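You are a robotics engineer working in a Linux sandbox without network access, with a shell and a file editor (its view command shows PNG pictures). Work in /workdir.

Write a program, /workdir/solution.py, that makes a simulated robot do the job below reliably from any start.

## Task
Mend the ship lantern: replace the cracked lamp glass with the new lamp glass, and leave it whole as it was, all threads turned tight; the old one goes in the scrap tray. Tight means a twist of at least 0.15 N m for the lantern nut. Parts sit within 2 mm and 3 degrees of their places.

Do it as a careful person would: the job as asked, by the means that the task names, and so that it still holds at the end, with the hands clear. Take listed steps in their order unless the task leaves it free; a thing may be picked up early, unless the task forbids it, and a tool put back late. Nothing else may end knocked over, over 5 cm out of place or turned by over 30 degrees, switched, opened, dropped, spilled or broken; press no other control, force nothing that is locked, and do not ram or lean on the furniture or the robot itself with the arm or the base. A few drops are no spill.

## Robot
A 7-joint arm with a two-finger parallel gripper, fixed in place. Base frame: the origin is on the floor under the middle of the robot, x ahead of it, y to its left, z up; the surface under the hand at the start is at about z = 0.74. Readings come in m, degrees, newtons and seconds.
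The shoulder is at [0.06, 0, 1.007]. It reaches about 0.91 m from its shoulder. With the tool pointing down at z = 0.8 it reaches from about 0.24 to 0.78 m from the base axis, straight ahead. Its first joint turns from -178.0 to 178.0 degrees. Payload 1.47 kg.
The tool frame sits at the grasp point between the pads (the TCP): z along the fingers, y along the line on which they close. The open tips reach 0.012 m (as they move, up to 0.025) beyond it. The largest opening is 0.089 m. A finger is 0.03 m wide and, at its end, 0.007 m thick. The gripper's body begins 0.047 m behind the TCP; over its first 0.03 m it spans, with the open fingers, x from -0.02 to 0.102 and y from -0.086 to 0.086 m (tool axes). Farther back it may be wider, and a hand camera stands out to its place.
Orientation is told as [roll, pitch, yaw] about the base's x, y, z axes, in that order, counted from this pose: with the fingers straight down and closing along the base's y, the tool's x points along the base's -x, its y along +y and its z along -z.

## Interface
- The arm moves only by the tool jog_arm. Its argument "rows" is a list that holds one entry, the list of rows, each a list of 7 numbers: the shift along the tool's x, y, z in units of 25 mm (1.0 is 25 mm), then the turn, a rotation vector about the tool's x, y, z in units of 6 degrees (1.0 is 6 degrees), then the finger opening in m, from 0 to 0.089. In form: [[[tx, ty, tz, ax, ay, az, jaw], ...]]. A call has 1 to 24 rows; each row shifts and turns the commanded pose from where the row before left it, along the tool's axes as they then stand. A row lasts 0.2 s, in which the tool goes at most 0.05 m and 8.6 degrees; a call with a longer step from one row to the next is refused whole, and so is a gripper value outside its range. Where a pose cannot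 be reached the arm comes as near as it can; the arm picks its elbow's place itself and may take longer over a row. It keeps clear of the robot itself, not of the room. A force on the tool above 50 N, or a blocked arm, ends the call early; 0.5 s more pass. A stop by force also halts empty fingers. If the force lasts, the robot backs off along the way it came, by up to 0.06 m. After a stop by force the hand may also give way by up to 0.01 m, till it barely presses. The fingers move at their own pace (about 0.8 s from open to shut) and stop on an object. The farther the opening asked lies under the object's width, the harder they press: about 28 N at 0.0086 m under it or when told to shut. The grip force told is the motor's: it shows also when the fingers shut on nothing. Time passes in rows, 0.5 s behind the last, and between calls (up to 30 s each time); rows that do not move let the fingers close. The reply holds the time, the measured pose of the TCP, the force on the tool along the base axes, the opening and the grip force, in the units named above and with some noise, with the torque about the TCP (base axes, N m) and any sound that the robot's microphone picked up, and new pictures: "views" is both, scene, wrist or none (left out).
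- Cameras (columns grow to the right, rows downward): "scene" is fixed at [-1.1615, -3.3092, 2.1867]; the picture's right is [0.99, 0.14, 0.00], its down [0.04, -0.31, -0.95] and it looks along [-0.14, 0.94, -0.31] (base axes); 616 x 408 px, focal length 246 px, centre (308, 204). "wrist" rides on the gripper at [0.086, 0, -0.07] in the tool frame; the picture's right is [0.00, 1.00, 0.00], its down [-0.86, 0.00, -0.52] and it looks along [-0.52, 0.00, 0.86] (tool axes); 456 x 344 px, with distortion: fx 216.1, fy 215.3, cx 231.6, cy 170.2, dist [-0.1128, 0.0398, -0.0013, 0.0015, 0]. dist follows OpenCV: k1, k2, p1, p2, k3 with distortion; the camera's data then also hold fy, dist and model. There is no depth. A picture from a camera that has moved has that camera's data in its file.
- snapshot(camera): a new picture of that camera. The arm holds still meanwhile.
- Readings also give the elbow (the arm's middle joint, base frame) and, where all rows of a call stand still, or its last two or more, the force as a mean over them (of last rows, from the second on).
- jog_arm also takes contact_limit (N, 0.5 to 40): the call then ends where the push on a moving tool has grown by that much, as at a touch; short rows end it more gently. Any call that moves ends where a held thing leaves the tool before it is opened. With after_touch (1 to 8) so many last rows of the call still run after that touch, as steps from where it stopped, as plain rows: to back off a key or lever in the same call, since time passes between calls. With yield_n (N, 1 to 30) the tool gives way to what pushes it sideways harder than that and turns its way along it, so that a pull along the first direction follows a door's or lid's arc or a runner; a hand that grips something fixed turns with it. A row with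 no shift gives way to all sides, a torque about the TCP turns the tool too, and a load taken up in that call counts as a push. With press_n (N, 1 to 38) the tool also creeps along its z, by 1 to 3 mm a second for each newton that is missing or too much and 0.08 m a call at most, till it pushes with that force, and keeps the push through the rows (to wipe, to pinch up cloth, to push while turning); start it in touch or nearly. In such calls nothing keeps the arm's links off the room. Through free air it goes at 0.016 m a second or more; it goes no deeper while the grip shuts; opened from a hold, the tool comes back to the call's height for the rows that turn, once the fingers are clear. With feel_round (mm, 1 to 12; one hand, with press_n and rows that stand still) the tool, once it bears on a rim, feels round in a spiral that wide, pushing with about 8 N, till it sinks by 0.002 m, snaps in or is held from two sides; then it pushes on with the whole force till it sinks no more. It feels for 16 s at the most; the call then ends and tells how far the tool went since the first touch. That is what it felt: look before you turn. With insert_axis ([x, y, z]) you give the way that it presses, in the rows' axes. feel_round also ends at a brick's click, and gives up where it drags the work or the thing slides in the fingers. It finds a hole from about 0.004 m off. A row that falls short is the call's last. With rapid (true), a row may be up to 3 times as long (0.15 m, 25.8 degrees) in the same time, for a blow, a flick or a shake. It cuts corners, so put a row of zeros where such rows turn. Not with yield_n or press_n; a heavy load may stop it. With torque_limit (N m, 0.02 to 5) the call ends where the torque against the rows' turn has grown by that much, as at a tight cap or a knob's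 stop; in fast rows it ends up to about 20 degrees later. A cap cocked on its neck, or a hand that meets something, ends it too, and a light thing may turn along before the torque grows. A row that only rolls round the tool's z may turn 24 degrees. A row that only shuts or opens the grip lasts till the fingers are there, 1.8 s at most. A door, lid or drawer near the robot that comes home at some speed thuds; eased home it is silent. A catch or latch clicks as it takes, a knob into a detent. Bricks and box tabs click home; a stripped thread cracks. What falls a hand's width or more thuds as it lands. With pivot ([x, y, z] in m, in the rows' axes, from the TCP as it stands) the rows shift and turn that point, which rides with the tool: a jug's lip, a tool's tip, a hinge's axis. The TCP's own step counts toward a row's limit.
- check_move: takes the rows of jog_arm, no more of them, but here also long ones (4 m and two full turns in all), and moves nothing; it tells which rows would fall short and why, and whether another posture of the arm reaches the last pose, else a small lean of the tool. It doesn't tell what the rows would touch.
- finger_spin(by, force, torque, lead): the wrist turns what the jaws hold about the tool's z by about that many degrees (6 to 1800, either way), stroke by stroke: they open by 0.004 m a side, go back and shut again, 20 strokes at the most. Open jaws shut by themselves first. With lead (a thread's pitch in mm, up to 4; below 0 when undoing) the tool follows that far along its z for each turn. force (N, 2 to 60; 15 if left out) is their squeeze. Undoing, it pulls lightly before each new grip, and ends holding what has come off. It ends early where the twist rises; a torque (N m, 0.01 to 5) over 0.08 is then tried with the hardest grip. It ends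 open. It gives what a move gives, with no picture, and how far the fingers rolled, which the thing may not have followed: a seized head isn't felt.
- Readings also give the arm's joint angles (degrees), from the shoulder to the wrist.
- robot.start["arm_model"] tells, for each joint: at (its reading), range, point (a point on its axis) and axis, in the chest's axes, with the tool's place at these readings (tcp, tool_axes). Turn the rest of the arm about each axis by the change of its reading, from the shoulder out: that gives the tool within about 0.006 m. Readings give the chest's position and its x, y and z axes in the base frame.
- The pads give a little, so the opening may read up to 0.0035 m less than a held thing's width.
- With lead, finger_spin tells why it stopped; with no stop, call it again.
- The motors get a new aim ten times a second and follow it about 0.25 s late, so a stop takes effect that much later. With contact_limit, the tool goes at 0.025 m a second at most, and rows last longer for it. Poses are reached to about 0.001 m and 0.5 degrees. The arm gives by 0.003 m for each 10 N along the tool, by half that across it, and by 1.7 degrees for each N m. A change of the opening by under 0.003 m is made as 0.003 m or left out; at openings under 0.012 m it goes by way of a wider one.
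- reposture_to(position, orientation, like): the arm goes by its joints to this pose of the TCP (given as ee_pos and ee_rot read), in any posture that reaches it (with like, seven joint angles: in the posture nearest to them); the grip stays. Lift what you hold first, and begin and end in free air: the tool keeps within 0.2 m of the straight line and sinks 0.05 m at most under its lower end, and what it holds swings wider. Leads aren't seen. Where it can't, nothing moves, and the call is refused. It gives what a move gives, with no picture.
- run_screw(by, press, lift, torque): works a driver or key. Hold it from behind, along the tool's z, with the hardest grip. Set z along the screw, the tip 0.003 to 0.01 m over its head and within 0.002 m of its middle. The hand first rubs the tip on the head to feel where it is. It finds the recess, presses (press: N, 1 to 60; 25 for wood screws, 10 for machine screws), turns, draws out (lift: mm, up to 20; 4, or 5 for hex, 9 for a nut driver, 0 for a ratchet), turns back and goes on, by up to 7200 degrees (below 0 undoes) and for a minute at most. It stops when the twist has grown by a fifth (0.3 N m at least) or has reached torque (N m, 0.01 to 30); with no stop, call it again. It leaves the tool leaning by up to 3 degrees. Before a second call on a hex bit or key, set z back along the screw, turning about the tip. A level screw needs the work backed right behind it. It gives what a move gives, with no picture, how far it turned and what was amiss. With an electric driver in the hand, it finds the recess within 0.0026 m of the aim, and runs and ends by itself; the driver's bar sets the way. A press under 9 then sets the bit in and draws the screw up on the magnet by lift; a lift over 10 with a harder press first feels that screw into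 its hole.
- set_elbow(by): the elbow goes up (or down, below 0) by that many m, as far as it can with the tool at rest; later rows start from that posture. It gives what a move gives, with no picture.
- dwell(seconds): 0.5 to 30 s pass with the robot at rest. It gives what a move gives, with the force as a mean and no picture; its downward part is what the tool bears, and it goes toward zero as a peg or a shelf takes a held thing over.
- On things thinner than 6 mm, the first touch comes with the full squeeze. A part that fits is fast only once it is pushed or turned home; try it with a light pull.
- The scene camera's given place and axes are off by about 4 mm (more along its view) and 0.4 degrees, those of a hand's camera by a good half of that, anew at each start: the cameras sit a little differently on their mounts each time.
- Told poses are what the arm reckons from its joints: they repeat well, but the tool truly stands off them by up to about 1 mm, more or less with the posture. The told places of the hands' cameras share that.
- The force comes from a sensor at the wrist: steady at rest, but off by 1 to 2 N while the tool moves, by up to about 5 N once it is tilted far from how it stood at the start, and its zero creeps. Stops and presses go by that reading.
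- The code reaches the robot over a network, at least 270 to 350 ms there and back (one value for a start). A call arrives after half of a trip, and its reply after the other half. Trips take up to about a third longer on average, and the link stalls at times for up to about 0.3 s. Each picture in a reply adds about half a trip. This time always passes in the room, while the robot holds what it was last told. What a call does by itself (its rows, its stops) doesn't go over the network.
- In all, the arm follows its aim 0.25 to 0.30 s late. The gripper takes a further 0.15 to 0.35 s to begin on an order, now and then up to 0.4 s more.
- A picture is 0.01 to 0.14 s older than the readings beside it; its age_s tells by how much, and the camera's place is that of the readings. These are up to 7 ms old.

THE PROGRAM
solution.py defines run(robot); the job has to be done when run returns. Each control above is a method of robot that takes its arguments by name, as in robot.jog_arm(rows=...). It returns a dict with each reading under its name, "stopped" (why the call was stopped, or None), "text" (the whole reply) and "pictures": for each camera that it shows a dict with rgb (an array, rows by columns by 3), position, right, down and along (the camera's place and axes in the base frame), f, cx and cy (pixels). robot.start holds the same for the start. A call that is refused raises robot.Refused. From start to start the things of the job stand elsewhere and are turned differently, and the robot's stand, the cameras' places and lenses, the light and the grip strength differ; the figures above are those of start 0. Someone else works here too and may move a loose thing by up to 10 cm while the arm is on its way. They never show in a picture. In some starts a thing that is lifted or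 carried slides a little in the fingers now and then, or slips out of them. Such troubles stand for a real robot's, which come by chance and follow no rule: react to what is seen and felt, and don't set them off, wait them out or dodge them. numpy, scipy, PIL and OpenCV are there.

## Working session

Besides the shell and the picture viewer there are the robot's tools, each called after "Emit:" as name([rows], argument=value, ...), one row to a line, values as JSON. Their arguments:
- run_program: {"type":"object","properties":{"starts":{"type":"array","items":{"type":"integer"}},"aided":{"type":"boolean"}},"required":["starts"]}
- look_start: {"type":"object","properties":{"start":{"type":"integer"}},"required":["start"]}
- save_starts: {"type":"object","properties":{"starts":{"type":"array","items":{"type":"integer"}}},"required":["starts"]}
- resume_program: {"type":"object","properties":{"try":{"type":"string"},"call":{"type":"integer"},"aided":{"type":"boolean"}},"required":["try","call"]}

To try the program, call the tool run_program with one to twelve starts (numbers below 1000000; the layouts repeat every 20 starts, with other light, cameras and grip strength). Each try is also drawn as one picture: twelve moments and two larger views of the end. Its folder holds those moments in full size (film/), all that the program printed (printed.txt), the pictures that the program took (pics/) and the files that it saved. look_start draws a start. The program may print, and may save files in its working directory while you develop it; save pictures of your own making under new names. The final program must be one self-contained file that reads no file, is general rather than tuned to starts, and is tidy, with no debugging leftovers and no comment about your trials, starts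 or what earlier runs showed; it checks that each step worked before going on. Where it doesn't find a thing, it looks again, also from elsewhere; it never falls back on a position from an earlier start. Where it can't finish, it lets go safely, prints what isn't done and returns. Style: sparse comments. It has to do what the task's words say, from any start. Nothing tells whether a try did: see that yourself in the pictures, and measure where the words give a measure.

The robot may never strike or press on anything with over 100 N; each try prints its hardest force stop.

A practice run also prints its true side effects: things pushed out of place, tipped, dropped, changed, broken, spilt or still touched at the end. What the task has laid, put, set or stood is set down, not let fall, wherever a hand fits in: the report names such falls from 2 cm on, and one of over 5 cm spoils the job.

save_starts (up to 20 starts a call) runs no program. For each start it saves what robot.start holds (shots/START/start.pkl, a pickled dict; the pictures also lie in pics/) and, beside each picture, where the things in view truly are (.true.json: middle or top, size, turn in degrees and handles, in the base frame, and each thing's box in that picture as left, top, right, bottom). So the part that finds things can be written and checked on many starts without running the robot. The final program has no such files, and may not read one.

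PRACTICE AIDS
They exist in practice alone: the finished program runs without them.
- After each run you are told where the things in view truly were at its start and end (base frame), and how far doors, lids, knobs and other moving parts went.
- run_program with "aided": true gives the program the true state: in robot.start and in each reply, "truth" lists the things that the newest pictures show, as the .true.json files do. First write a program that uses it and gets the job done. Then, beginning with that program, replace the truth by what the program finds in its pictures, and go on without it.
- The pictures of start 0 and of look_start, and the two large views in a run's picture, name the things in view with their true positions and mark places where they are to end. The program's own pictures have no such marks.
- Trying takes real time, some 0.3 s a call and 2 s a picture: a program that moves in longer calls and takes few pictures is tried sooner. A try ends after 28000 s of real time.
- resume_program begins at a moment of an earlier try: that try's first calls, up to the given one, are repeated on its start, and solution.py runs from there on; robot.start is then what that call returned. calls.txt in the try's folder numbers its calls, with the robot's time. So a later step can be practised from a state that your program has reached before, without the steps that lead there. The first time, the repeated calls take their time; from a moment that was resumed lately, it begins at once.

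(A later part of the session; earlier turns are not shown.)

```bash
        left = hand.feel_down(touch, 0.009)
        hand.rise(0.03)
        if abs(left) > 0.008:
            raise Trouble("the nut was not felt")
        self.table = pose[2, 3] + left
        self.lantern.pose, _ = fit(views, shape, shifted(pose, UP * left), SLIDE_AND_TURN, others,
                                   camera_slack=camera_slack)
        for part in (self.tray, self.new):
            part.pose[2, 3] = self.table

    def rod_line(self):
        return heading(self.lantern.pose[:3, 0])

    def easiest(self, tools, spare=0.002):
        """Of these tool poses, the reachable one that asks least of the wrist."""
        tools = [tool for tool in tools if self.hand.can_take(tool, spare)]
        if not tools:
            raise Trouble("it is out of reach")
        return min(tools, key=lambda tool: 10 * tilt(tool @ FLIP) + abs(self.hand.wrist_roll(tool)))

    def sight_lantern(self, both_sides=False):
        """Measure the lantern with an empty hand from close above, searching for it if it was moved."""
        hand = self.hand
        for _ in range(3):
            above = self.lantern.pose[:3, 3] + UP * 0.175
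            hand.open(0.089)
            self.travel(self.easiest([hand.within_reach(downward(above, self.rod_line() + turn)) for turn in (90, -90)], 0))
            views = [self.look()]
            if self.measure(self.lantern, views):
                if both_sides:
                    hand.roll_to(np.clip(wrapped(hand.wrist_roll(hand.aim) + 180), -150, 150))
                    self.measure(self.lantern, views + [self.look()])
                return
            self.find(self.lantern)
        raise Trouble("the lantern could not be measured")

    def on_nut(self, nut, turns_left, yaw):
        """The tool's pose for turning a nut that stands so many turns above its seat."""
        return downward(self.where(nut)[:3, 3] + UP * (0.0325 + 0.7 * PITCH * turns_left), yaw)

    def straddle(self, nut, turns_left, roll):
        hand = self.hand
        hand.open(nut.opening)
        tool = self.on_nut(nut, turns_left, hand.bearing(self.where(nut)[:3, 3]) + 180 - roll)
        if not hand.can_take(tool, 0.001):
            raise Trouble("the nut is out of reach")
        self.travel(shifted(tool, UP * 0.022))
        before = self.lantern.pose
        if not self.measure(self.lantern, [self.look()]):
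            raise Trouble("the lantern is not where it was")
        if apart(before, self.lantern.pose) < 0.0012:
            self.lantern.pose = before
        tool = self.on_nut(nut, turns_left, yaw_of(tool))
        hand.move(hand.within_reach(shifted(tool, UP * 0.016)))
        if hand.feel_down(tool, 0, 4, 0.004) > 0.002:
            raise Trouble("the fingers did not get round the nut")

    def stroke(self, nut, angle, squeeze, let_go=True):
        """Grip the nut and turn it, clockwise from above for a positive angle, then open and turn back."""
        hand = self.hand
        hand.jog(hand.jaw_rows(nut.width - squeeze) + hand.roll_rows(angle, PITCH * angle / 360))
        if abs(hand.opening - nut.width) > 0.003:
            raise Trouble("the nut is not between the fingers")
        if let_go:
            hand.jog(hand.jaw_rows(0.035) + hand.roll_rows(-angle, -0.3 * PITCH * angle / 360))

    def unscrew(self, nut):
        hand = self.hand
        self.sight_lantern()
        self.straddle(nut, 0, STROKE / 2)
        empty = hand.rest()
        for count in range(1, 15):
            nearly_off = count * STROKE / 360 * PITCH > THREAD
            self.stroke(nut, -STROKE, 0.011 if count == 1 or nearly_off else 0.006, let_go=not nearly_off)
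            if nearly_off:
                hand.rise(0.003, 0.0015)
                if (empty - hand.rest())[2] < 2.0:
                    hand.holds = nut.width
                    self.now_held(nut, shifted(self.where(nut), UP * (THREAD + 0.003)))
                    return
                hand.rise(-0.003 - PITCH * STROKE / 360)
                hand.jog(hand.jaw_rows(0.035) + hand.roll_rows(STROKE))
        raise Trouble("the nut does not come off")

    def now_held(self, part, pose):
        if part.shape is not HOOD:
            pose = frame(pose[:3, 3], yaw_of(self.hand.pose))
        self.held, self.in_hand = part, inverse(self.hand.pose) @ pose
        part.mounted = False

    def let_go(self, pose=None):
        part = self.held
        part.pose = self.where(part) if pose is None else pose
        self.held = None
        self.hand.open(part.opening)

    def check_grip(self, view):
        """Measure how the held part sits in the fingers."""
        part = self.held
        if part.shape is HOOD:
            slack = [0.0003, 0.005, 0.005, 0.1, 0.01, 0.05]
        else:
            slack = [0.005, 0.0004, 0.005, 0.005, 0.1, 0]
        pose, share = fit([view], part.shape, view.tool @ self.in_hand, slack, self.bodies(part), (10, 6, 4, 3, 2, 2))
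        if share < 0.5:
            raise Trouble(f"the {part.name} does not sit well in the fingers")
        self.in_hand = inverse(view.tool) @ pose

    def tool_for(self, pose):
        return pose @ inverse(self.in_hand)

    def pick_up(self, part, yaws=None, leans=(0, 10, 20, 30)):
        """Take a part that stands loose; it is looked at again just before the fingers go down."""
        hand = self.hand
        hand.open(part.opening)
        hover = 0.03 if part.shape is NUT else 0.04
        for _ in range(5):
            pose = self.where(part)
            middle = pose[:3, 3] + UP * part.depth
            if part.shape is HOOD:
                yaws = heading(pose[:3, 0]) + np.array([90, -90])
            choices = hand.bearing(middle) + np.arange(30, 331, 15) if yaws is None else yaws
            obstacles = self.obstacles(part, self.lantern if part.mounted else None)
            tools = [downward(middle, yaw, lean) for yaw in choices for lean in leans]
            tool = self.easiest([t for t in tools if hand.can_take(shifted(t, UP * 0.02))
                                 and (part.mounted or self.shortfall(t, obstacles, part.opening, 0.004, 0.001) <= 0)])
            self.travel(shifted(tool, UP * hover))
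            view = self.look()
            if self.measure(self.lantern if part.mounted else part, [view]):
                break
            if part.mounted:
                self.sight_lantern()
            elif not self.spot(part, view):
                self.find(part)
            hand.open(part.opening)
        else:
            raise Trouble(f"the {part.name} could not be measured")
        tool = shifted(tool, self.where(part)[:3, 3] - pose[:3, 3])
        hand.move(hand.within_reach(shifted(tool, UP * (hover - 0.008))))
        if hand.feel_down(tool, 0, 3, 0.005) > 0.002:
            raise Trouble(f"the fingers did not get round the {part.name}")
        hand.grip(part.width)
        self.now_held(part, self.where(part))

    def set_down(self, pose, via=()):
        """Carry the held part to a pose on the table or in the tray and leave it there."""
        hand = self.hand
        self.travel(*via, shifted(self.tool_for(pose), UP * 0.035))
        self.check_grip(self.look())
        tool = self.tool_for(pose)
        hand.move(hand.within_reach(shifted(tool, UP * 0.008)), 0.012)
        if abs(hand.feel_down(tool, 0.006)) > 0.005:
            raise Trouble(f"the {self.held.name} did not come to rest")
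        self.let_go(pose)

    def park(self):
        part = self.held
        spot = self.free_spot(part)
        yaw = heading(self.where(part)[:3, 0]) if part.shape is HOOD else self.hand.bearing(spot) + 180
        self.set_down(frame(spot, yaw))
        self.hand.rise(0.035)
        if not self.measure(part, [self.look()]):
            raise Trouble(f"the {part.name} is not where it was put")

    def remove_nut(self, nut):
        if nut.mounted:
            self.unscrew(nut)
            self.hand.rise(0.011, 0.004)
        else:
            self.pick_up(nut)
        self.park()

    def remove_hood(self):
        self.sight_lantern(both_sides=True)
        self.pick_up(self.hood, leans=(0,))
        self.hand.rise(0.022, 0.003)
        self.park()

    def gate(self, tool):
        """The same tool pose beside the lantern, on the robot's side of the gap between the rods."""
        centre = self.lantern.pose[:3, 3]
        side = self.lantern.pose[:3, 1] * np.sign(self.lantern.pose[:3, 1] @ (self.hand.shoulder - centre))
        return shifted(tool, side * 0.125)

    def tray_pose(self):
        centre = self.tray.pose[:3, 3]
        bearing = self.hand.bearing(centre)
        return frame(centre - toward(bearing) * 0.01 + UP * TRAY_FLOOR, bearing + 180)

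    def scrap_old_glass(self):
        hand, glass = self.hand, self.old
        self.find(self.tray)
        target = self.tray_pose()
        above = target[:3, 3] + UP * (glass.depth + 0.04)
        leans = [lean for lean in range(0, 41, 5) if hand.can_take(downward(above, heading(target[:3, 0]), lean), 0.01)]
        if not leans:
            raise Trouble("the tray is out of reach")
        seated = glass.mounted
        if seated:
            self.sight_lantern()
        self.pick_up(glass, self.rod_line() + np.array([0, 180]) if seated else None, leans[:1])
        hand.rise(0.012, 0.004)
        self.set_down(target, [self.gate(hand.aim)] if seated else [])
        hand.rise(0.05)

    def insert(self, seat, hover, entry, via=()):
        """Lower the held part onto its seat, which it must enter from a height of entry."""
        hand, part = self.hand, self.held
        turn = self.seat_turn(seat)
        self.travel(*via, shifted(self.tool_for(self.lantern.pose @ seat @ turn), UP * hover))
        self.check_lantern_and_grip()
        offsets = [np.zeros(3)] * 2 + [toward(a) * r for r in (0.0008, 0.0016) for a in range(0, 360, 60)]
        for count, offset in enumerate(offsets):
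            tool = shifted(self.tool_for(self.lantern.pose @ seat @ turn), offset)
            if not hand.can_take(shifted(tool, UP * entry), 0):
                raise Trouble("the lantern is out of reach")
            if hand.aim[2, 3] > tool[2, 3] + entry + 0.008:
                hand.move(hand.within_reach(shifted(tool, UP * (hand.aim[2, 3] - tool[2, 3]))))
            hand.move(shifted(tool, UP * (entry + 0.003)), 0.008)
            left = hand.feel_down(tool, 0.002, 3.0)
            if left > 0.002 and left < entry - 0.0008:
                left = hand.feel_down(tool, 0.001, 7.0)
            if left <= 0.002:
                self.let_go()
                part.mounted = True
                return
            if count % 2:
                hand.move(hand.within_reach(shifted(tool, UP * hover)), 0.008)
                self.check_lantern_and_grip()
            else:
                hand.rise(0.004)
        raise Trouble(f"the {part.name} does not go into its place")

    def seat_turn(self, seat):
        """How to turn the held part on its seat."""
        part = self.held
        if part.shape is HOOD:
            angles = [min((0, 180), key=lambda a: abs(wrapped(heading(self.where(part)[:3, 0]) - self.rod_line() - a)))]
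        elif part.shape is GLASS:
            angles = (0, 180)
        else:
            angles = np.array([-60, 60]) + (0 if seat[0, 3] > 0 else 180)
        tools = [self.tool_for(self.lantern.pose @ seat @ frame(yaw=a)) for a in angles]
        best = self.easiest(tools)
        return frame(yaw=next(a for a, tool in zip(angles, tools) if tool is best))

    def check_lantern_and_grip(self):
        view = self.look()
        self.check_grip(view)
        before = self.lantern.pose
        if not self.measure(self.lantern, [view]):
            raise Trouble("the lantern is not where it was")
        if apart(before, self.lantern.pose) < 0.0012:
            self.lantern.pose = before

    def fit_new_glass(self):
        self.sight_lantern(both_sides=True)
        self.pick_up(self.new)
        self.hand.rise(0.016)
        self.check_grip(self.look())
        seat = self.lantern.pose @ GLASS_SEAT @ self.seat_turn(GLASS_SEAT)
        self.insert(GLASS_SEAT, 0.025, 0.006, [self.gate(self.tool_for(seat))])
        self.hand.rise(0.05)

    def fit_hood(self):
        self.sight_lantern(both_sides=True)
        self.pick_up(self.hood)
        self.hand.rise(0.016)
        self.check_grip(self.look())
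        self.insert(HOOD_SEAT, 0.036, 0.019)
        self.hand.rise(0.035)

    def fit_nut(self, nut):
        hand = self.hand
        self.sight_lantern(both_sides=True)
        self.pick_up(nut)
        hand.rise(0.016)
        self.check_grip(self.look())
        self.insert(shifted(nut.seat, UP * THREAD), 0.028, 0.008)
        hand.move(self.on_nut(nut, 6, yaw_of(hand.aim)), 0.004)
        hand.roll_to(-STROKE / 2)
        for _ in range(6):
            self.stroke(nut, STROKE, 0.006)
        self.tighten(nut)
        hand.rise(0.03)

    def twist(self):
        """The twist that the hand bears, as a mean of some readings."""
        return np.mean([self.hand.reading["moment"][2]])

    def tighten(self, nut):
        hand = self.hand
        for _ in range(8):
            hand.move(self.on_nut(nut, 0, yaw_of(hand.aim)))
            hand.roll_to(-STROKE / 2)
            zero = self.twist()
            hand.jog(hand.jaw_rows(0.0))
            while hand.wrist_roll(hand.aim) < STROKE / 2 - 30:
                if not hand.jog(hand.roll_rows(min(200, STROKE / 2 - 20 - hand.wrist_roll(hand.aim)), 0, 9), torque_limit=0.1):
                    continue
                hand.aim = hand.pose
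                for _ in range(6):
                    hand.jog(hand.roll_rows(4, 0, 2))
                    twist = self.twist() - zero
                    if twist > TIGHT:
                        hand.open(nut.opening)
                        return
                    if twist < 0.06:
                        break
            hand.open(nut.opening)
        raise Trouble("the nut did not get tight")

    def attempt(self, step, *arguments):
        for tries_left in (3, 2, 1, 0):
            try:
                return step(*arguments)
            except Trouble as trouble:
                if not tries_left:
                    raise
                print(f"trying again: {trouble}")
                self.recover(trouble)

    def recover(self, trouble):
        part = self.held
        if part and isinstance(trouble, Slipped):
            self.let_go(frame(self.where(part)[:3, 3] * (1, 1, 0) + UP * self.table, heading(self.where(part)[:3, 0])))
            self.find(part)
        elif part:
            self.hand.rise(0.02)
            self.park()
        else:
            self.hand.open(min(self.hand.opening + 0.014, 0.089))
            self.hand.rise(0.04)

    def run(self):
        self.attempt(self.survey)
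        self.attempt(self.calibrate)
        for nut in self.nuts:
            self.attempt(self.remove_nut, nut)
        self.attempt(self.remove_hood)
        self.attempt(self.scrap_old_glass)
        self.attempt(self.fit_new_glass)
        self.attempt(self.fit_hood)
        for nut in self.nuts:
            self.attempt(self.fit_nut, nut)
        self.overview(self.hand.bearing(self.lantern.pose[:3, 3]))


def run(robot):
    try:
        Repair(robot).run()
    except Trouble as trouble:
        print(f"not done: {trouble}")
EOF
cat > src_dev.py <<'EOF'


# ---------------- development wrapper ----------------
import pickle, sys, traceback
LOG = []
def _caller():
    names = []; f = sys._getframe(2)
    while f:
        n = f.f_code.co_name
        if n not in ('jog', 'follow', '<genexpr>', '<listcomp>', 'attempt', 'run', 'call', 'wrapped_method', 'look', '<module>', 'fit', 'move_along') and f.f_globals is globals(): names.append(n)
        f = f.f_back
    return '<'.join(names[:3])
def _p(T): return '(%.4f %.4f %.4f y%.1f t%.1f)' % (*T[:3, 3], heading(T[:3, 0]), tilt(T))
class Spy:
    def __init__(s, robot):
        s.robot = robot; s.start = robot.start; s.Refused = robot.Refused; s.n = 0; s.last = robot.start; s.seen = {}
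        LOG.append(dict(tag='start', pics={'wrist': robot.start['pictures']['wrist']}, w=robot.start['grip_width'], pos=robot.start['ee_pos'], rot=robot.start['ee_rot'], truth=robot.start.get('truth')))
        s.truth(robot.start)
    def truth(s, r):
        out = []
        for t in r.get('truth') or []:
            c = t.get('centre') or t.get('top'); key = (t['name'], tuple(c), t['yaw'] if 'nut' not in t['name'] else 0, t.get('tilt'))
            if key not in s.seen: s.seen[key] = 1; out.append('%s%s y%d t%s' % (t['name'].replace('lantern ', '').replace(' lamp glass', ''), c, t['yaw'], t.get('tilt')))
        if out: print('     TRUE', '; '.join(out))
    def __getattr__(s, name):
        def call(**k):
            r = getattr(s.robot, name)(**k); s.n += 1; who = _caller()
            if name == 'snapshot':
                LOG.append(dict(tag=who, n=s.n, pics=r['pictures'], w=s.last['grip_width'], truth=r.get('truth')))
                print('%d PIC %d %s' % (s.n, len(LOG) - 1, who)); s.truth(r)
            else:
                s.last = r; j = r['joint angles']
                extra = [l for l in r['text'].split('\n') if l.split(':')[0] not in ('time','ee_pos','ee_rot','force','mean force','moment','grip_width','finger_force','joint angles','elbow','chest position','chest axes') and not l.startswith(('joints allow', 'stopped in row'))]
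                st = r['stopped'] or ''
                if 'as much as was asked' in st: st = 'TOUCH'
                if 'torque grew' in st: st = 'TORQUE'
                print('%d %.0fs %s %s %s F%s Mz%.2f w%.4f/%.0f J3,4,7 %.0f %.0f %.0f %s %s' % (s.n, r['time'], who, r['ee_pos'], r['ee_rot'], r['force'], r['moment'][2], r['grip_width'], r['finger_force'], j[2], j[3], j[6], st, extra or ''))
            return r
        return call
_fit = fit
def fit(views, shape, pose, *a, **k):
    p, share = _fit(views, shape, pose, *a, **k)
    d = (p[:3, 3] - pose[:3, 3]) * 1000
    print('     fit %s n%d r%.0f %s d(%.1f %.1f %.1f) share %.2f' % (_caller(), len(views), shape.radius * 1000, _p(p), *d, share), np.round(np.r_[views[0].camera.error[:3] * 1000, np.degrees(views[0].camera.error[3:])], 2) if k.get('camera_slack') else '')
    if LOG: LOG[-1].setdefault('fits', []).append((shape.solids, p, views[0].camera.error.copy()))
    return p, share
_run = run
def run(robot):
    try:
        _run(Spy(robot))
    except Exception:
        traceback.print_exc(file=sys.stdout)
    finally:
        pickle.dump(LOG, open('log.pkl', 'wb'))
        print('.' * 2600)
EOF
cat > build.sh <<'EOF'
#!/bin/bash
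cd /workdir
cat src_head.py src_shapes.py src_vision.py src_hand.py src_task.py > lib.py
cp lib.py solution.py
[ "$1" = dev ] && cat src_dev.py >> solution.py
python3 -c "import ast;ast.parse(open('solution.py').read())"
EOF
chmod +x build.sh; sed -i "s/print('.' \* 2600)/print('\\\\n' * 1 + ' ' * 2600 + 'end')/" src_dev.py; ./build.sh dev
cat > t_find.py <<'EOF'
import pickle,json,time
from lib import *
class R: pass
for s in range(20):
    r=R(); r.start=pickle.load(open(f'shots/{s}/start.pkl','rb'))
    b=Repair(r); v=b.overviews[0]; tr={t['name']:t for t in json.load(open(f'shots/{s}/pics/000_wrist.true.json'))['things']}
    out=[]; t0=time.time()
    for p,n in ((b.lantern,'ship lantern'),(b.tray,'scrap tray'),(b.new,'new lamp glass')):
        if b.spot(p,v):
            t=tr.get(n); c=t and (t.get('centre') or t['top'])
            out.append('%s %s y%.1f'%(n[-5:],np.round((p.pose[:2,3]-c[:2])*1000),wrapped(heading(p.pose[:3,0])-t['yaw'],180) if p is not b.new else 0) if t else n+' FALSE?')
        else: out.append(n[-5:]+(' miss' if n in tr else ' -'))
    print(s,out,'%.1fs'%(time.time()-t0),'mid %.0f'%b.hand.bearing(b.table_middle()),np.round(b.camera.table_colour,2))
EOF
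python3 t_find.py
```

```text
0 ['ntern [ 3. -2.] y0.2', ' tray miss', 'glass [ 1. -1.] y0.0'] 0.2s mid -57 [-0.09 -0.12]
1 ['ntern [-1.  1.] y60.0', ' tray miss', 'glass [-3.  2.] y0.0'] 0.2s mid -46 [-0.1  -0.11]
2 ['ntern [-6.  7.] y-0.5', ' tray miss', 'glass [-4.  7.] y0.0'] 0.1s mid -59 [-0.08 -0.15]
3 ['ntern [-2. -2.] y0.1', ' tray miss', 'glass [-2.  0.] y0.0'] 0.2s mid -57 [-0.12 -0.1 ]
4 ['ntern [-8. -4.] y-79.5', ' tray miss', 'glass miss'] 0.1s mid -54 [-0.08 -0.13]
5 ['ntern [ 0. -5.] y0.2', ' tray [14. -3.] y89.3', 'glass [ 2. -4.] y0.0'] 0.3s mid -57 [-0.03 -0.15]
6 ['ntern [-3. -5.] y0.7', ' tray miss', 'glass miss'] 0.1s mid -52 [-0.11 -0.1 ]
7 ['ntern [1. 0.] y0.2', ' tray miss', 'glass [ 3. -2.] y0.0'] 0.1s mid -52 [-0.07 -0.16]
8 ['ntern [-1. -1.] y-0.2', ' tray miss', 'glass [-1. -2.] y0.0'] 0.2s mid -57 [-0.06 -0.09]
9 ['ntern [ 9. -6.] y-43.2', ' tray miss', 'glass miss'] 0.1s mid -62 [-0.12 -0.11]
10 ['ntern [-3.  0.] y0.1', ' tray miss', 'glass [-1. -2.] y0.0'] 0.2s mid -52 [-0.1 -0.1]
11 ['ntern [-3. -3.] y0.3', ' tray miss', 'glass [-1. -3.] y0.0'] 0.2s mid -54 [-0.09 -0.1 ]
12 ['ntern [-2. -0.] y87.5', ' tray miss', 'glass [-0.  3.] y0.0'] 0.2s mid -57 [-0.06 -0.1 ]
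13 ['ntern [-0. -3.] y0.4', ' tray miss', 'glass [ 2. -3.] y0.0'] 0.3s mid -56 [-0.1 -0.1]
14 ['ntern [-1. -4.] y-0.1', ' tray miss', 'glass [-1. -3.] y0.0'] 0.2s mid -56 [-0.1 -0.1]
15 ['ntern [-2.  2.] y0.3', ' tray miss', 'glass [-5. -1.] y0.0'] 0.2s mid -55 [-0.1  -0.12]
16 ['ntern [ 9. -4.] y-27.3', ' tray [0. 4.] y0.2', 'glass miss'] 0.2s mid -56 [-0.06 -0.14]
17 ['ntern [-3.  1.] y1.5', ' tray miss', 'glass [-4. -1.] y0.0'] 0.2s mid -50 [-0.11 -0.1 ]
18 ['ntern [ 2. -8.] y-0.2', ' tray miss', 'glass [ 7. -3.] y0.0'] 0.2s mid -55 [-0.09 -0.07]
19 ['ntern [-4. -2.] y-0.2', ' tray miss', 'glass miss'] 0.1s mid -57 [-0.04 -0.14]
```

```bash
cd /workdir && ls && cat build.sh && cat src_head.py src_shapes.py
```

```text
base.py
build.sh
dims.py
dims2.py
lib.py
mont.py
my
pics
runs
shots
solution.py
src_dev.py
src_hand.py
src_head.py
src_shapes.py
src_task.py
src_vision.py
start0
t_find.py
#!/bin/bash
cd /workdir
cat src_head.py src_shapes.py src_vision.py src_hand.py src_task.py > lib.py
cp lib.py solution.py
[ "$1" = dev ] && cat src_dev.py >> solution.py
python3 -c "import ast;ast.parse(open('solution.py').read())"
"""Replace the cracked glass of a ship lantern.

All parts are found by fitting their outlines in the wrist camera's pictures.
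Poses are 4x4 matrices in the base frame; a part's origin is the middle of its underside.
"""
import cv2
import numpy as np
from scipy.ndimage import gaussian_filter1d
from scipy.spatial.transform import Rotation

UP = np.array([0.0, 0.0, 1.0])


def frame(position=(0, 0, 0), yaw=0.0, pitch=0.0):
    pose = np.eye(4)
    pose[:3, :3] = Rotation.from_euler("yz", [pitch, yaw], degrees=True).as_matrix()
    pose[:3, 3] = position
    return pose


def nudge(step):
    pose = np.eye(4)
    pose[:3, :3] = Rotation.from_rotvec(step[3:]).as_matrix()
    pose[:3, 3] = step[:3]
    return pose


def shifted(pose, by):
    return frame(by) @ pose


def place(pose, points):
    return np.asarray(points)[..., :3] @ pose[:3, :3].T + pose[:3, 3]


def inverse(pose):
    return np.linalg.inv(pose)


def heading(vector):
    return np.degrees(np.arctan2(vector[1], vector[0]))


def toward(angle):
    return np.array([np.cos(np.radians(angle)), np.sin(np.radians(angle)), 0.0])


def wrapped(angle, period=360.0):
    return (angle + period / 2) % period - period / 2


def tilt(pose):
    return np.degrees(np.arccos(np.clip(pose[2, 2], -1, 1)))


def apart(a, b):
    return np.linalg.norm(a[:2, 3] - b[:2, 3])


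def drum(*profile, x=0.0):
    """Corners of a convex turned solid, from (radius, height) pairs in mm."""
    angle = np.linspace(0, 2 * np.pi, 64, endpoint=False)
    rings = [np.c_[x + r * np.cos(angle), r * np.sin(angle), np.full(64, z)] for r, z in profile]
    return np.concatenate(rings) / 1000


def block(xs, ys, zs):
    return np.array([(x, y, z) for x in xs for y in ys for z in zs]) / 1000


class Shape:
    """Convex solids: outline ones give edges, filling ones only hide; holes and creases are inner edges."""

    def __init__(self, colour, outline, filling=(), holes=(), creases=()):
        self.colour = colour
        self.outline, self.holes, self.creases = list(outline), list(holes), list(creases)
        self.solids = self.outline + list(filling)
        corners = np.concatenate(self.solids)
        self.height = corners[:, 2].max()
        self.radius = np.linalg.norm(corners[:, :2], axis=1).max()

    def joined(self, bodies):
        outline, filling = list(self.outline), self.solids[len(self.outline):]
        for shape, pose in bodies:
            for solid in shape.solids:
                gives_edges = shape.colour == self.colour and any(solid is s for s in shape.outline)
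                (outline if gives_edges else filling).append(place(pose, solid))
        return Shape(self.colour, outline, filling)


RODS = (-53, 53)
ROD_TOP = 0.118
THREAD = 0.006
PITCH = 0.001
TRAY_FLOOR = 0.004
GLASS_SEAT = frame((0, 0, 0.024))
HOOD_SEAT = frame((0, 0, 0.093))
NUT_SEATS = [frame((x / 1000, 0, 0.104)) for x in RODS]

LANTERN = Shape(
    "brass",
    [drum((65.7, 0), (65.7, 8.4)), drum((61.5, 8.4), (61.5, 23.3))]
    + [drum((2.5, 23), (2.5, 118), x=x) for x in RODS]
    + [drum((6.2, 94.8), (6.2, 98.7), x=x) for x in RODS],
    filling=[drum((32, 23), (32, 30)), drum((13, 23), (13, 62)), drum((1, 62), (1, 68))])
HOOD = Shape(
    "brass",
    [drum((34.8, 6), (34.8, 10.7), (12.8, 24)), drum((12.8, 24), (12.8, 45)),
     drum((15.9, 45.5), (15.9, 46.7), (0.5, 52.7)), block(RODS, (-8.2, 8.2), (6.5, 10))]
    + [drum((9, 6.5), (9, 10), x=x) for x in RODS],
    filling=[drum((24, 0), (24, 6))],
    holes=[drum((3.2, 10), x=x) for x in RODS])
NUT = Shape("brass", [drum((11.8, 2.6), (11.8, 14))], filling=[drum((7, 0), (7, 2.6))],
            holes=[drum((2.8, 14))], creases=[drum((11.8, 14))])
GLASS = Shape("red", [drum((27.7, 0), (27.7, 75))])
TRAY = Shape("blue", [np.concatenate([drum((8, 0), (8, 28))[::4] + corner
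                                      for corner in block((-62, 62), (-52, 52), (0,))])])

PALM = block((-25, 38), (-60, 60), (-60, -44))
GRIPPER_BODY = [block((-21, 102), (-65, 65), (-77, -47)), block((-50, 110), (-65, 65), (-200, -77))]


def tip_length(opening):
    """How far the finger tips reach beyond the TCP."""
    return np.interp(opening, [0, 0.025, 0.04, 0.056, 0.07, 0.089], [0.0245, 0.0253, 0.0243, 0.0219, 0.0187, 0.0123])


def fingers(opening):
    half, tip = opening * 500, tip_length(opening) * 1000
    solids = []
    for side in (-1, 1):
        solids += [block((-16, 16), (side * (half - 0.5), side * (half + 7.5)), (tip - 50, tip + 0.5)),
                   block((-16, 16), (side * half, side * (half + 11)), (tip - 50, tip - 17)),
                   np.r_[block((-18, 18), (side * (half + 2), side * (half + 20)), (tip - 52, tip - 38)),
                         block((-18, 18), (side * 12, side * max(62, half + 42)), (-50, -45))]]
    return solids
```

```bash
cd /workdir && cat src_vision.py
```

```text
def ramp(value, low, high):
    return np.clip((value - low) / (high - low), 0, 1).astype(np.float32)


def chroma(rgb):
    soft = cv2.GaussianBlur(rgb.astype(np.float32), (0, 0), 0.8) + 6
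    return np.log(soft[..., 0] / soft[..., 1]), np.log(soft[..., 2] / soft[..., 1]), soft


class Camera:
    """The wrist camera: its place on the hand, its error there and the colour of the table."""

    def __init__(self, picture, tool):
        self.mount = inverse(tool) @ self.told(picture)
        self.error = np.zeros(6)
        red, blue, _ = chroma(picture["rgb"])
        rows, columns = red.shape
        middle = np.s_[rows // 10:rows // 2, columns // 4:columns * 2 // 3]
        self.table_colour = np.median(red[middle]), np.median(blue[middle])

    @staticmethod
    def told(picture):
        pose = frame(picture["position"])
        axes = np.c_[picture["right"], picture["down"], picture["along"]]
        pose[:3, :3] = Rotation.from_matrix(axes).as_matrix()
        return pose


class View:
    """One picture, freed of distortion, with a map of how brassy, red, blue or table-like it is."""

    BORDER = 30

    def __init__(self, camera, picture, opening):
        self.camera = camera
        self.told = camera.told(picture)
        self.tool = self.told @ inverse(camera.mount)
        self.focus = np.array([picture["f"], picture.get("fy", picture["f"])])
        self.centre = np.array([picture["cx"], picture["cy"]]) + self.BORDER
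        lens = np.array([[self.focus[0], 0, picture["cx"]], [0, self.focus[1], picture["cy"]], [0, 0, 1]])
        ideal = lens.copy()
        ideal[:2, 2] = self.centre
        rows, columns = picture["rgb"].shape[:2]
        size = (columns + 2 * self.BORDER, rows + 2 * self.BORDER)
        distortion = np.array(picture.get("dist", np.zeros(5)), float)
        xs, ys = cv2.initUndistortRectifyMap(lens, distortion, None, ideal, size, cv2.CV_32FC1)
        rgb = cv2.remap(picture["rgb"], xs, ys, cv2.INTER_CUBIC, borderMode=cv2.BORDER_REPLICATE)
        self.clear = (xs > 2) & (xs < columns - 3) & (ys > 2) & (ys < rows - 3)
        self.clear &= ~self.cover([(Shape(None, fingers(opening) + [PALM]), self.tool)])

        red, blue, self.rgb = chroma(rgb)
        red, blue = red - camera.table_colour[0], blue - camera.table_colour[1]
        lit = ramp(self.rgb.max(axis=2), 25, 40)
        glare = ramp(self.rgb[..., 0], 215, 245) * ramp(red, 0.0, 0.08)
        self.maps = {
            "brass": np.maximum(ramp(-blue, 0.15, 0.65) * ramp(0.45 - blue * 0.5 - red, -0.1, 0.1) * lit, glare),
            "red": ramp(red, 0.1, 0.45) * ramp(red + blue * 0.7, -0.05, 0.15) * lit,
            "blue": ramp(blue, 0.3, 0.55) * ramp(self.rgb[..., 2], 45, 65),
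            "table": ramp(-red, -0.2, -0.1) * ramp(blue, -0.3, -0.2) * ramp(-blue, -0.5, -0.35) * lit,
        }

    @property
    def pose(self):
        return self.told @ nudge(self.camera.error)

    def project(self, points, eye=None):
        seen = place(inverse(self.pose if eye is None else eye), points)
        return seen[..., :2] / np.maximum(seen[..., 2:], 0.005) * self.focus + self.centre

    def at_height(self, pixels, z):
        pixels, eye = np.asarray(pixels, float), self.pose
        flat = (pixels - self.centre) / self.focus
        ray = np.concatenate([flat, np.ones_like(flat[..., :1])], axis=-1) @ eye[:3, :3].T
        return eye[:3, 3] + ray * (z - eye[2, 3]) / np.minimum(ray[..., 2:], -1e-3)

    def cover(self, bodies):
        mask = np.zeros(self.clear.shape, np.uint8)
        for shape, pose in bodies:
            eye = inverse(pose) @ self.pose
            for solid in shape.solids:
                hull = cv2.convexHull(np.round(self.project(solid, eye) * 8).astype(np.int32))
                cv2.fillConvexPoly(mask, hull, 1, shift=3)
        return mask > 0

    def table_top(self):
        """Mask of the table top with all that stands on it."""
        count, labels, stats, _ = cv2.connectedComponentsWithStats(
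            cv2.morphologyEx(np.uint8((self.maps["table"] > 0.5) & self.clear), cv2.MORPH_OPEN, np.ones((7, 7))))
        mask = np.zeros(self.clear.shape, np.uint8)
        if count > 1:
            largest = 1 + stats[1:, cv2.CC_STAT_AREA].argmax()
            cv2.fillConvexPoly(mask, cv2.convexHull(cv2.findNonZero(np.uint8(labels == largest))), 1)
        return mask > 0

    def likeness(self, shape):
        if shape.radius > 0.064 and shape.colour == "brass":
            return np.maximum(self.maps["brass"], self.maps["red"])
        return self.maps[shape.colour]

    def match(self, shape, pose, others, reach=16):
        """Slide the shape's silhouette over the picture; returns the best pose and its contrast."""
        inside = self.cover([(shape, pose)])
        if not inside.any():
            return pose, 0.0
        around = (cv2.dilate(np.uint8(inside), np.ones((9, 9))) > 0) & ~inside
        x, y, w, h = cv2.boundingRect(np.uint8(around | inside))
        valid = np.float32(self.clear & ~self.cover(others))
        window = np.s_[y:y + h + 2 * reach, x:x + w + 2 * reach]
        seen, alike = (np.pad(layer, reach)[window] for layer in (valid, valid * self.likeness(shape)))
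        means = []
        for mask in (inside, around):
            template = np.float32(mask[y:y + h, x:x + w])
            area = cv2.matchTemplate(seen, template, cv2.TM_CCORR)
            means.append(cv2.matchTemplate(alike, template, cv2.TM_CCORR) / np.maximum(area, 0.5 * template.sum() + 1))
        score = means[0] - means[1]
        row, column = np.unravel_index(score.argmax(), score.shape)
        middle = place(pose, UP * shape.height / 2)
        moved = self.at_height(self.project(middle) + (column - reach, row - reach), middle[2])
        return shifted(pose, moved - middle), score.max()

    def blobs(self, shape, others, z):
        """Places on the table where a patch has the shape's colour and roughly its size."""
        known = cv2.dilate(np.uint8(self.cover(others)), np.ones((5, 5))) > 0
        mask = np.uint8((self.likeness(shape) > 0.7) & self.clear & self.table_top() & ~known)
        _, _, stats, centres = cv2.connectedComponentsWithStats(cv2.morphologyEx(mask, cv2.MORPH_CLOSE, np.ones((5, 5))))
        places = []
        for area, centre in zip(stats[1:, cv2.CC_STAT_AREA], centres[1:]):
            if area >= 15:
                spot = self.at_height(centre, z + shape.height / 3) * (1, 1, 0) + UP * z
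                if 0.15 < area / (self.cover([(shape, frame(spot))]).sum() + 1) < 2.5:
                    places.append(spot)
        return places

    def rim(self, solid, pose):
        """Points along the outline of a convex solid, with their pixels and outward normals."""
        pixels = self.project(place(pose, solid))
        order = cv2.convexHull(pixels.astype(np.float32), returnPoints=False)[:, 0]
        loop = np.append(order, order[0])
        run = np.append(0, np.cumsum(np.linalg.norm(np.diff(pixels[loop], axis=0), axis=1)))
        stops = np.linspace(0, run[-1], int(np.clip(run[-1] / 1.5, 12, 240)), endpoint=False)
        points = np.stack([np.interp(stops, run, column) for column in solid[loop].T], axis=1)
        side = np.clip(np.searchsorted(run, stops, side="right") - 1, 0, len(order) - 1)
        along = pixels[loop[side + 1]] - pixels[loop[side]]
        normals = np.c_[along[:, 1], -along[:, 0]] / (np.linalg.norm(along, axis=1)[:, None] + 1e-9)
        spots = self.project(place(pose, points))
        normals *= np.sign(np.sum(normals * (spots - pixels.mean(axis=0)), axis=1))[:, None]
        return points, spots, normals

    def edges(self, shape, pose, others, reach):
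        """Pair points of the shape's outline with the edges found within reach (pixels) of them."""
        hidden = self.cover(others) | ~self.clear
        taken = self.cover([(shape, pose)]) | hidden
        found = []
        for solids, blocked, kind in ((shape.outline, taken, "outline"), (shape.holes, hidden, "hole"),
                                      (shape.creases, hidden, "crease")):
            if not solids:
                continue
            points, spots, normals = map(np.concatenate, zip(*(self.rim(s, pose) for s in solids)))
            free = (sample(blocked, spots + 2 * normals, 1) < 0.3) & (sample(blocked, spots + 4 * normals, 1) < 0.3)
            free &= sample(hidden, spots - normals, 1) < 0.3
            if free.any():
                points, spots, normals = points[free], spots[free], normals[free]
                offsets, weights = self.cross(spots, normals, reach, kind, shape.colour)
                found.append((points, spots + normals * offsets[:, None], normals, weights))
        return [np.concatenate(part) for part in zip(*found)]

    def cross(self, spots, normals, reach, kind, colour):
        steps = np.arange(-reach - 3, reach + 3.01, 0.5)
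        line = spots[:, None] + normals[:, None] * steps[:, None]
        slope = gaussian_filter1d(sample(self.rgb, line), 1.2, axis=1, order=1, mode="nearest") * 2
        strength = np.linalg.norm(slope, axis=2)
        if kind == "outline":
            likeness = sample(self.maps[colour], line)
            gate = np.clip(np.roll(likeness, 4, axis=1) - np.roll(likeness, -4, axis=1), 0, 1)
        else:
            gate = (slope.sum(axis=2) > 0) * 1.0 if kind == "hole" else np.ones_like(strength)
        peak = (strength >= np.roll(strength, 1, axis=1)) & (strength > np.roll(strength, -1, axis=1))
        score = peak * gate * np.sqrt(strength) * np.exp(-0.5 * (steps / reach) ** 2) * (np.abs(steps) <= reach)
        rows, best = np.arange(len(spots)), np.clip(score.argmax(axis=1), 1, len(steps) - 2)
        before, top, after = (strength[rows, best + k] for k in (-1, 0, 1))
        offsets = steps[best] + 0.25 * np.clip((after - before) / (2 * top - before - after + 1e-6), -1, 1)
        return offsets, (score[rows, best] > 0) * ramp(top, 2.5, 10) * ramp(gate[rows, best], 0.1, 0.5)


def sample(image, pixels, outside=0):
    grid = np.float32(pixels if pixels.ndim == 3 else pixels[:, None])
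    values = cv2.remap(image.astype(np.float32), grid[..., 0], grid[..., 1], cv2.INTER_LINEAR, borderValue=outside)
    return values if pixels.ndim == 3 else values[:, 0]


def fit(views, shape, pose, slack, others=(), reaches=(6, 4, 3, 2, 2), camera_slack=None):
    """Fit a pose to the edges in the views; slack is how far each of its six freedoms may be off.

    With camera_slack the camera's error is fitted too. Returns the pose and the share of edges that agree.
    """
    camera = views[0].camera
    spread = np.r_[slack, np.zeros(6) if camera_slack is None else camera_slack]
    free = np.flatnonzero(spread)
    state = np.r_[np.zeros(6), camera.error]
    start, share = pose, 0.0

    def misses(values, pairs):
        body = start @ nudge(values[:6])
        return np.concatenate([
            np.sum((view.project(place(body, points), view.told @ nudge(values[6:])) - spots) * normals, axis=1)
            for view, (points, spots, normals, _) in pairs])

    for reach in reaches:
        pairs = [(view, view.edges(shape, pose, others, reach)) for view in views]
        pairs = [pair for pair in pairs if pair[1]]
        if sum(len(found[0]) for _, found in pairs) < 12:
            return pose, 0.0
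        weights = np.concatenate([found[3] for _, found in pairs])
        for _ in range(4):
            miss = misses(state, pairs)
            slopes = np.stack([misses(state + np.eye(12)[k] * 1e-5, pairs) - miss for k in free], axis=1) / 1e-5
            trust = weights / (1 + (miss / (0.25 * reach)) ** 2)
            prior = 1 / spread[free] ** 2
            state[free] -= np.linalg.solve(slopes.T * trust @ slopes + np.diag(prior),
                                           slopes.T @ (trust * miss) + prior * state[free])
        pose, camera.error = start @ nudge(state[:6]), state[6:].copy()
        share = np.mean((np.abs(misses(state, pairs)) < 1.0) & (weights > 0.2))
    return pose, share
```

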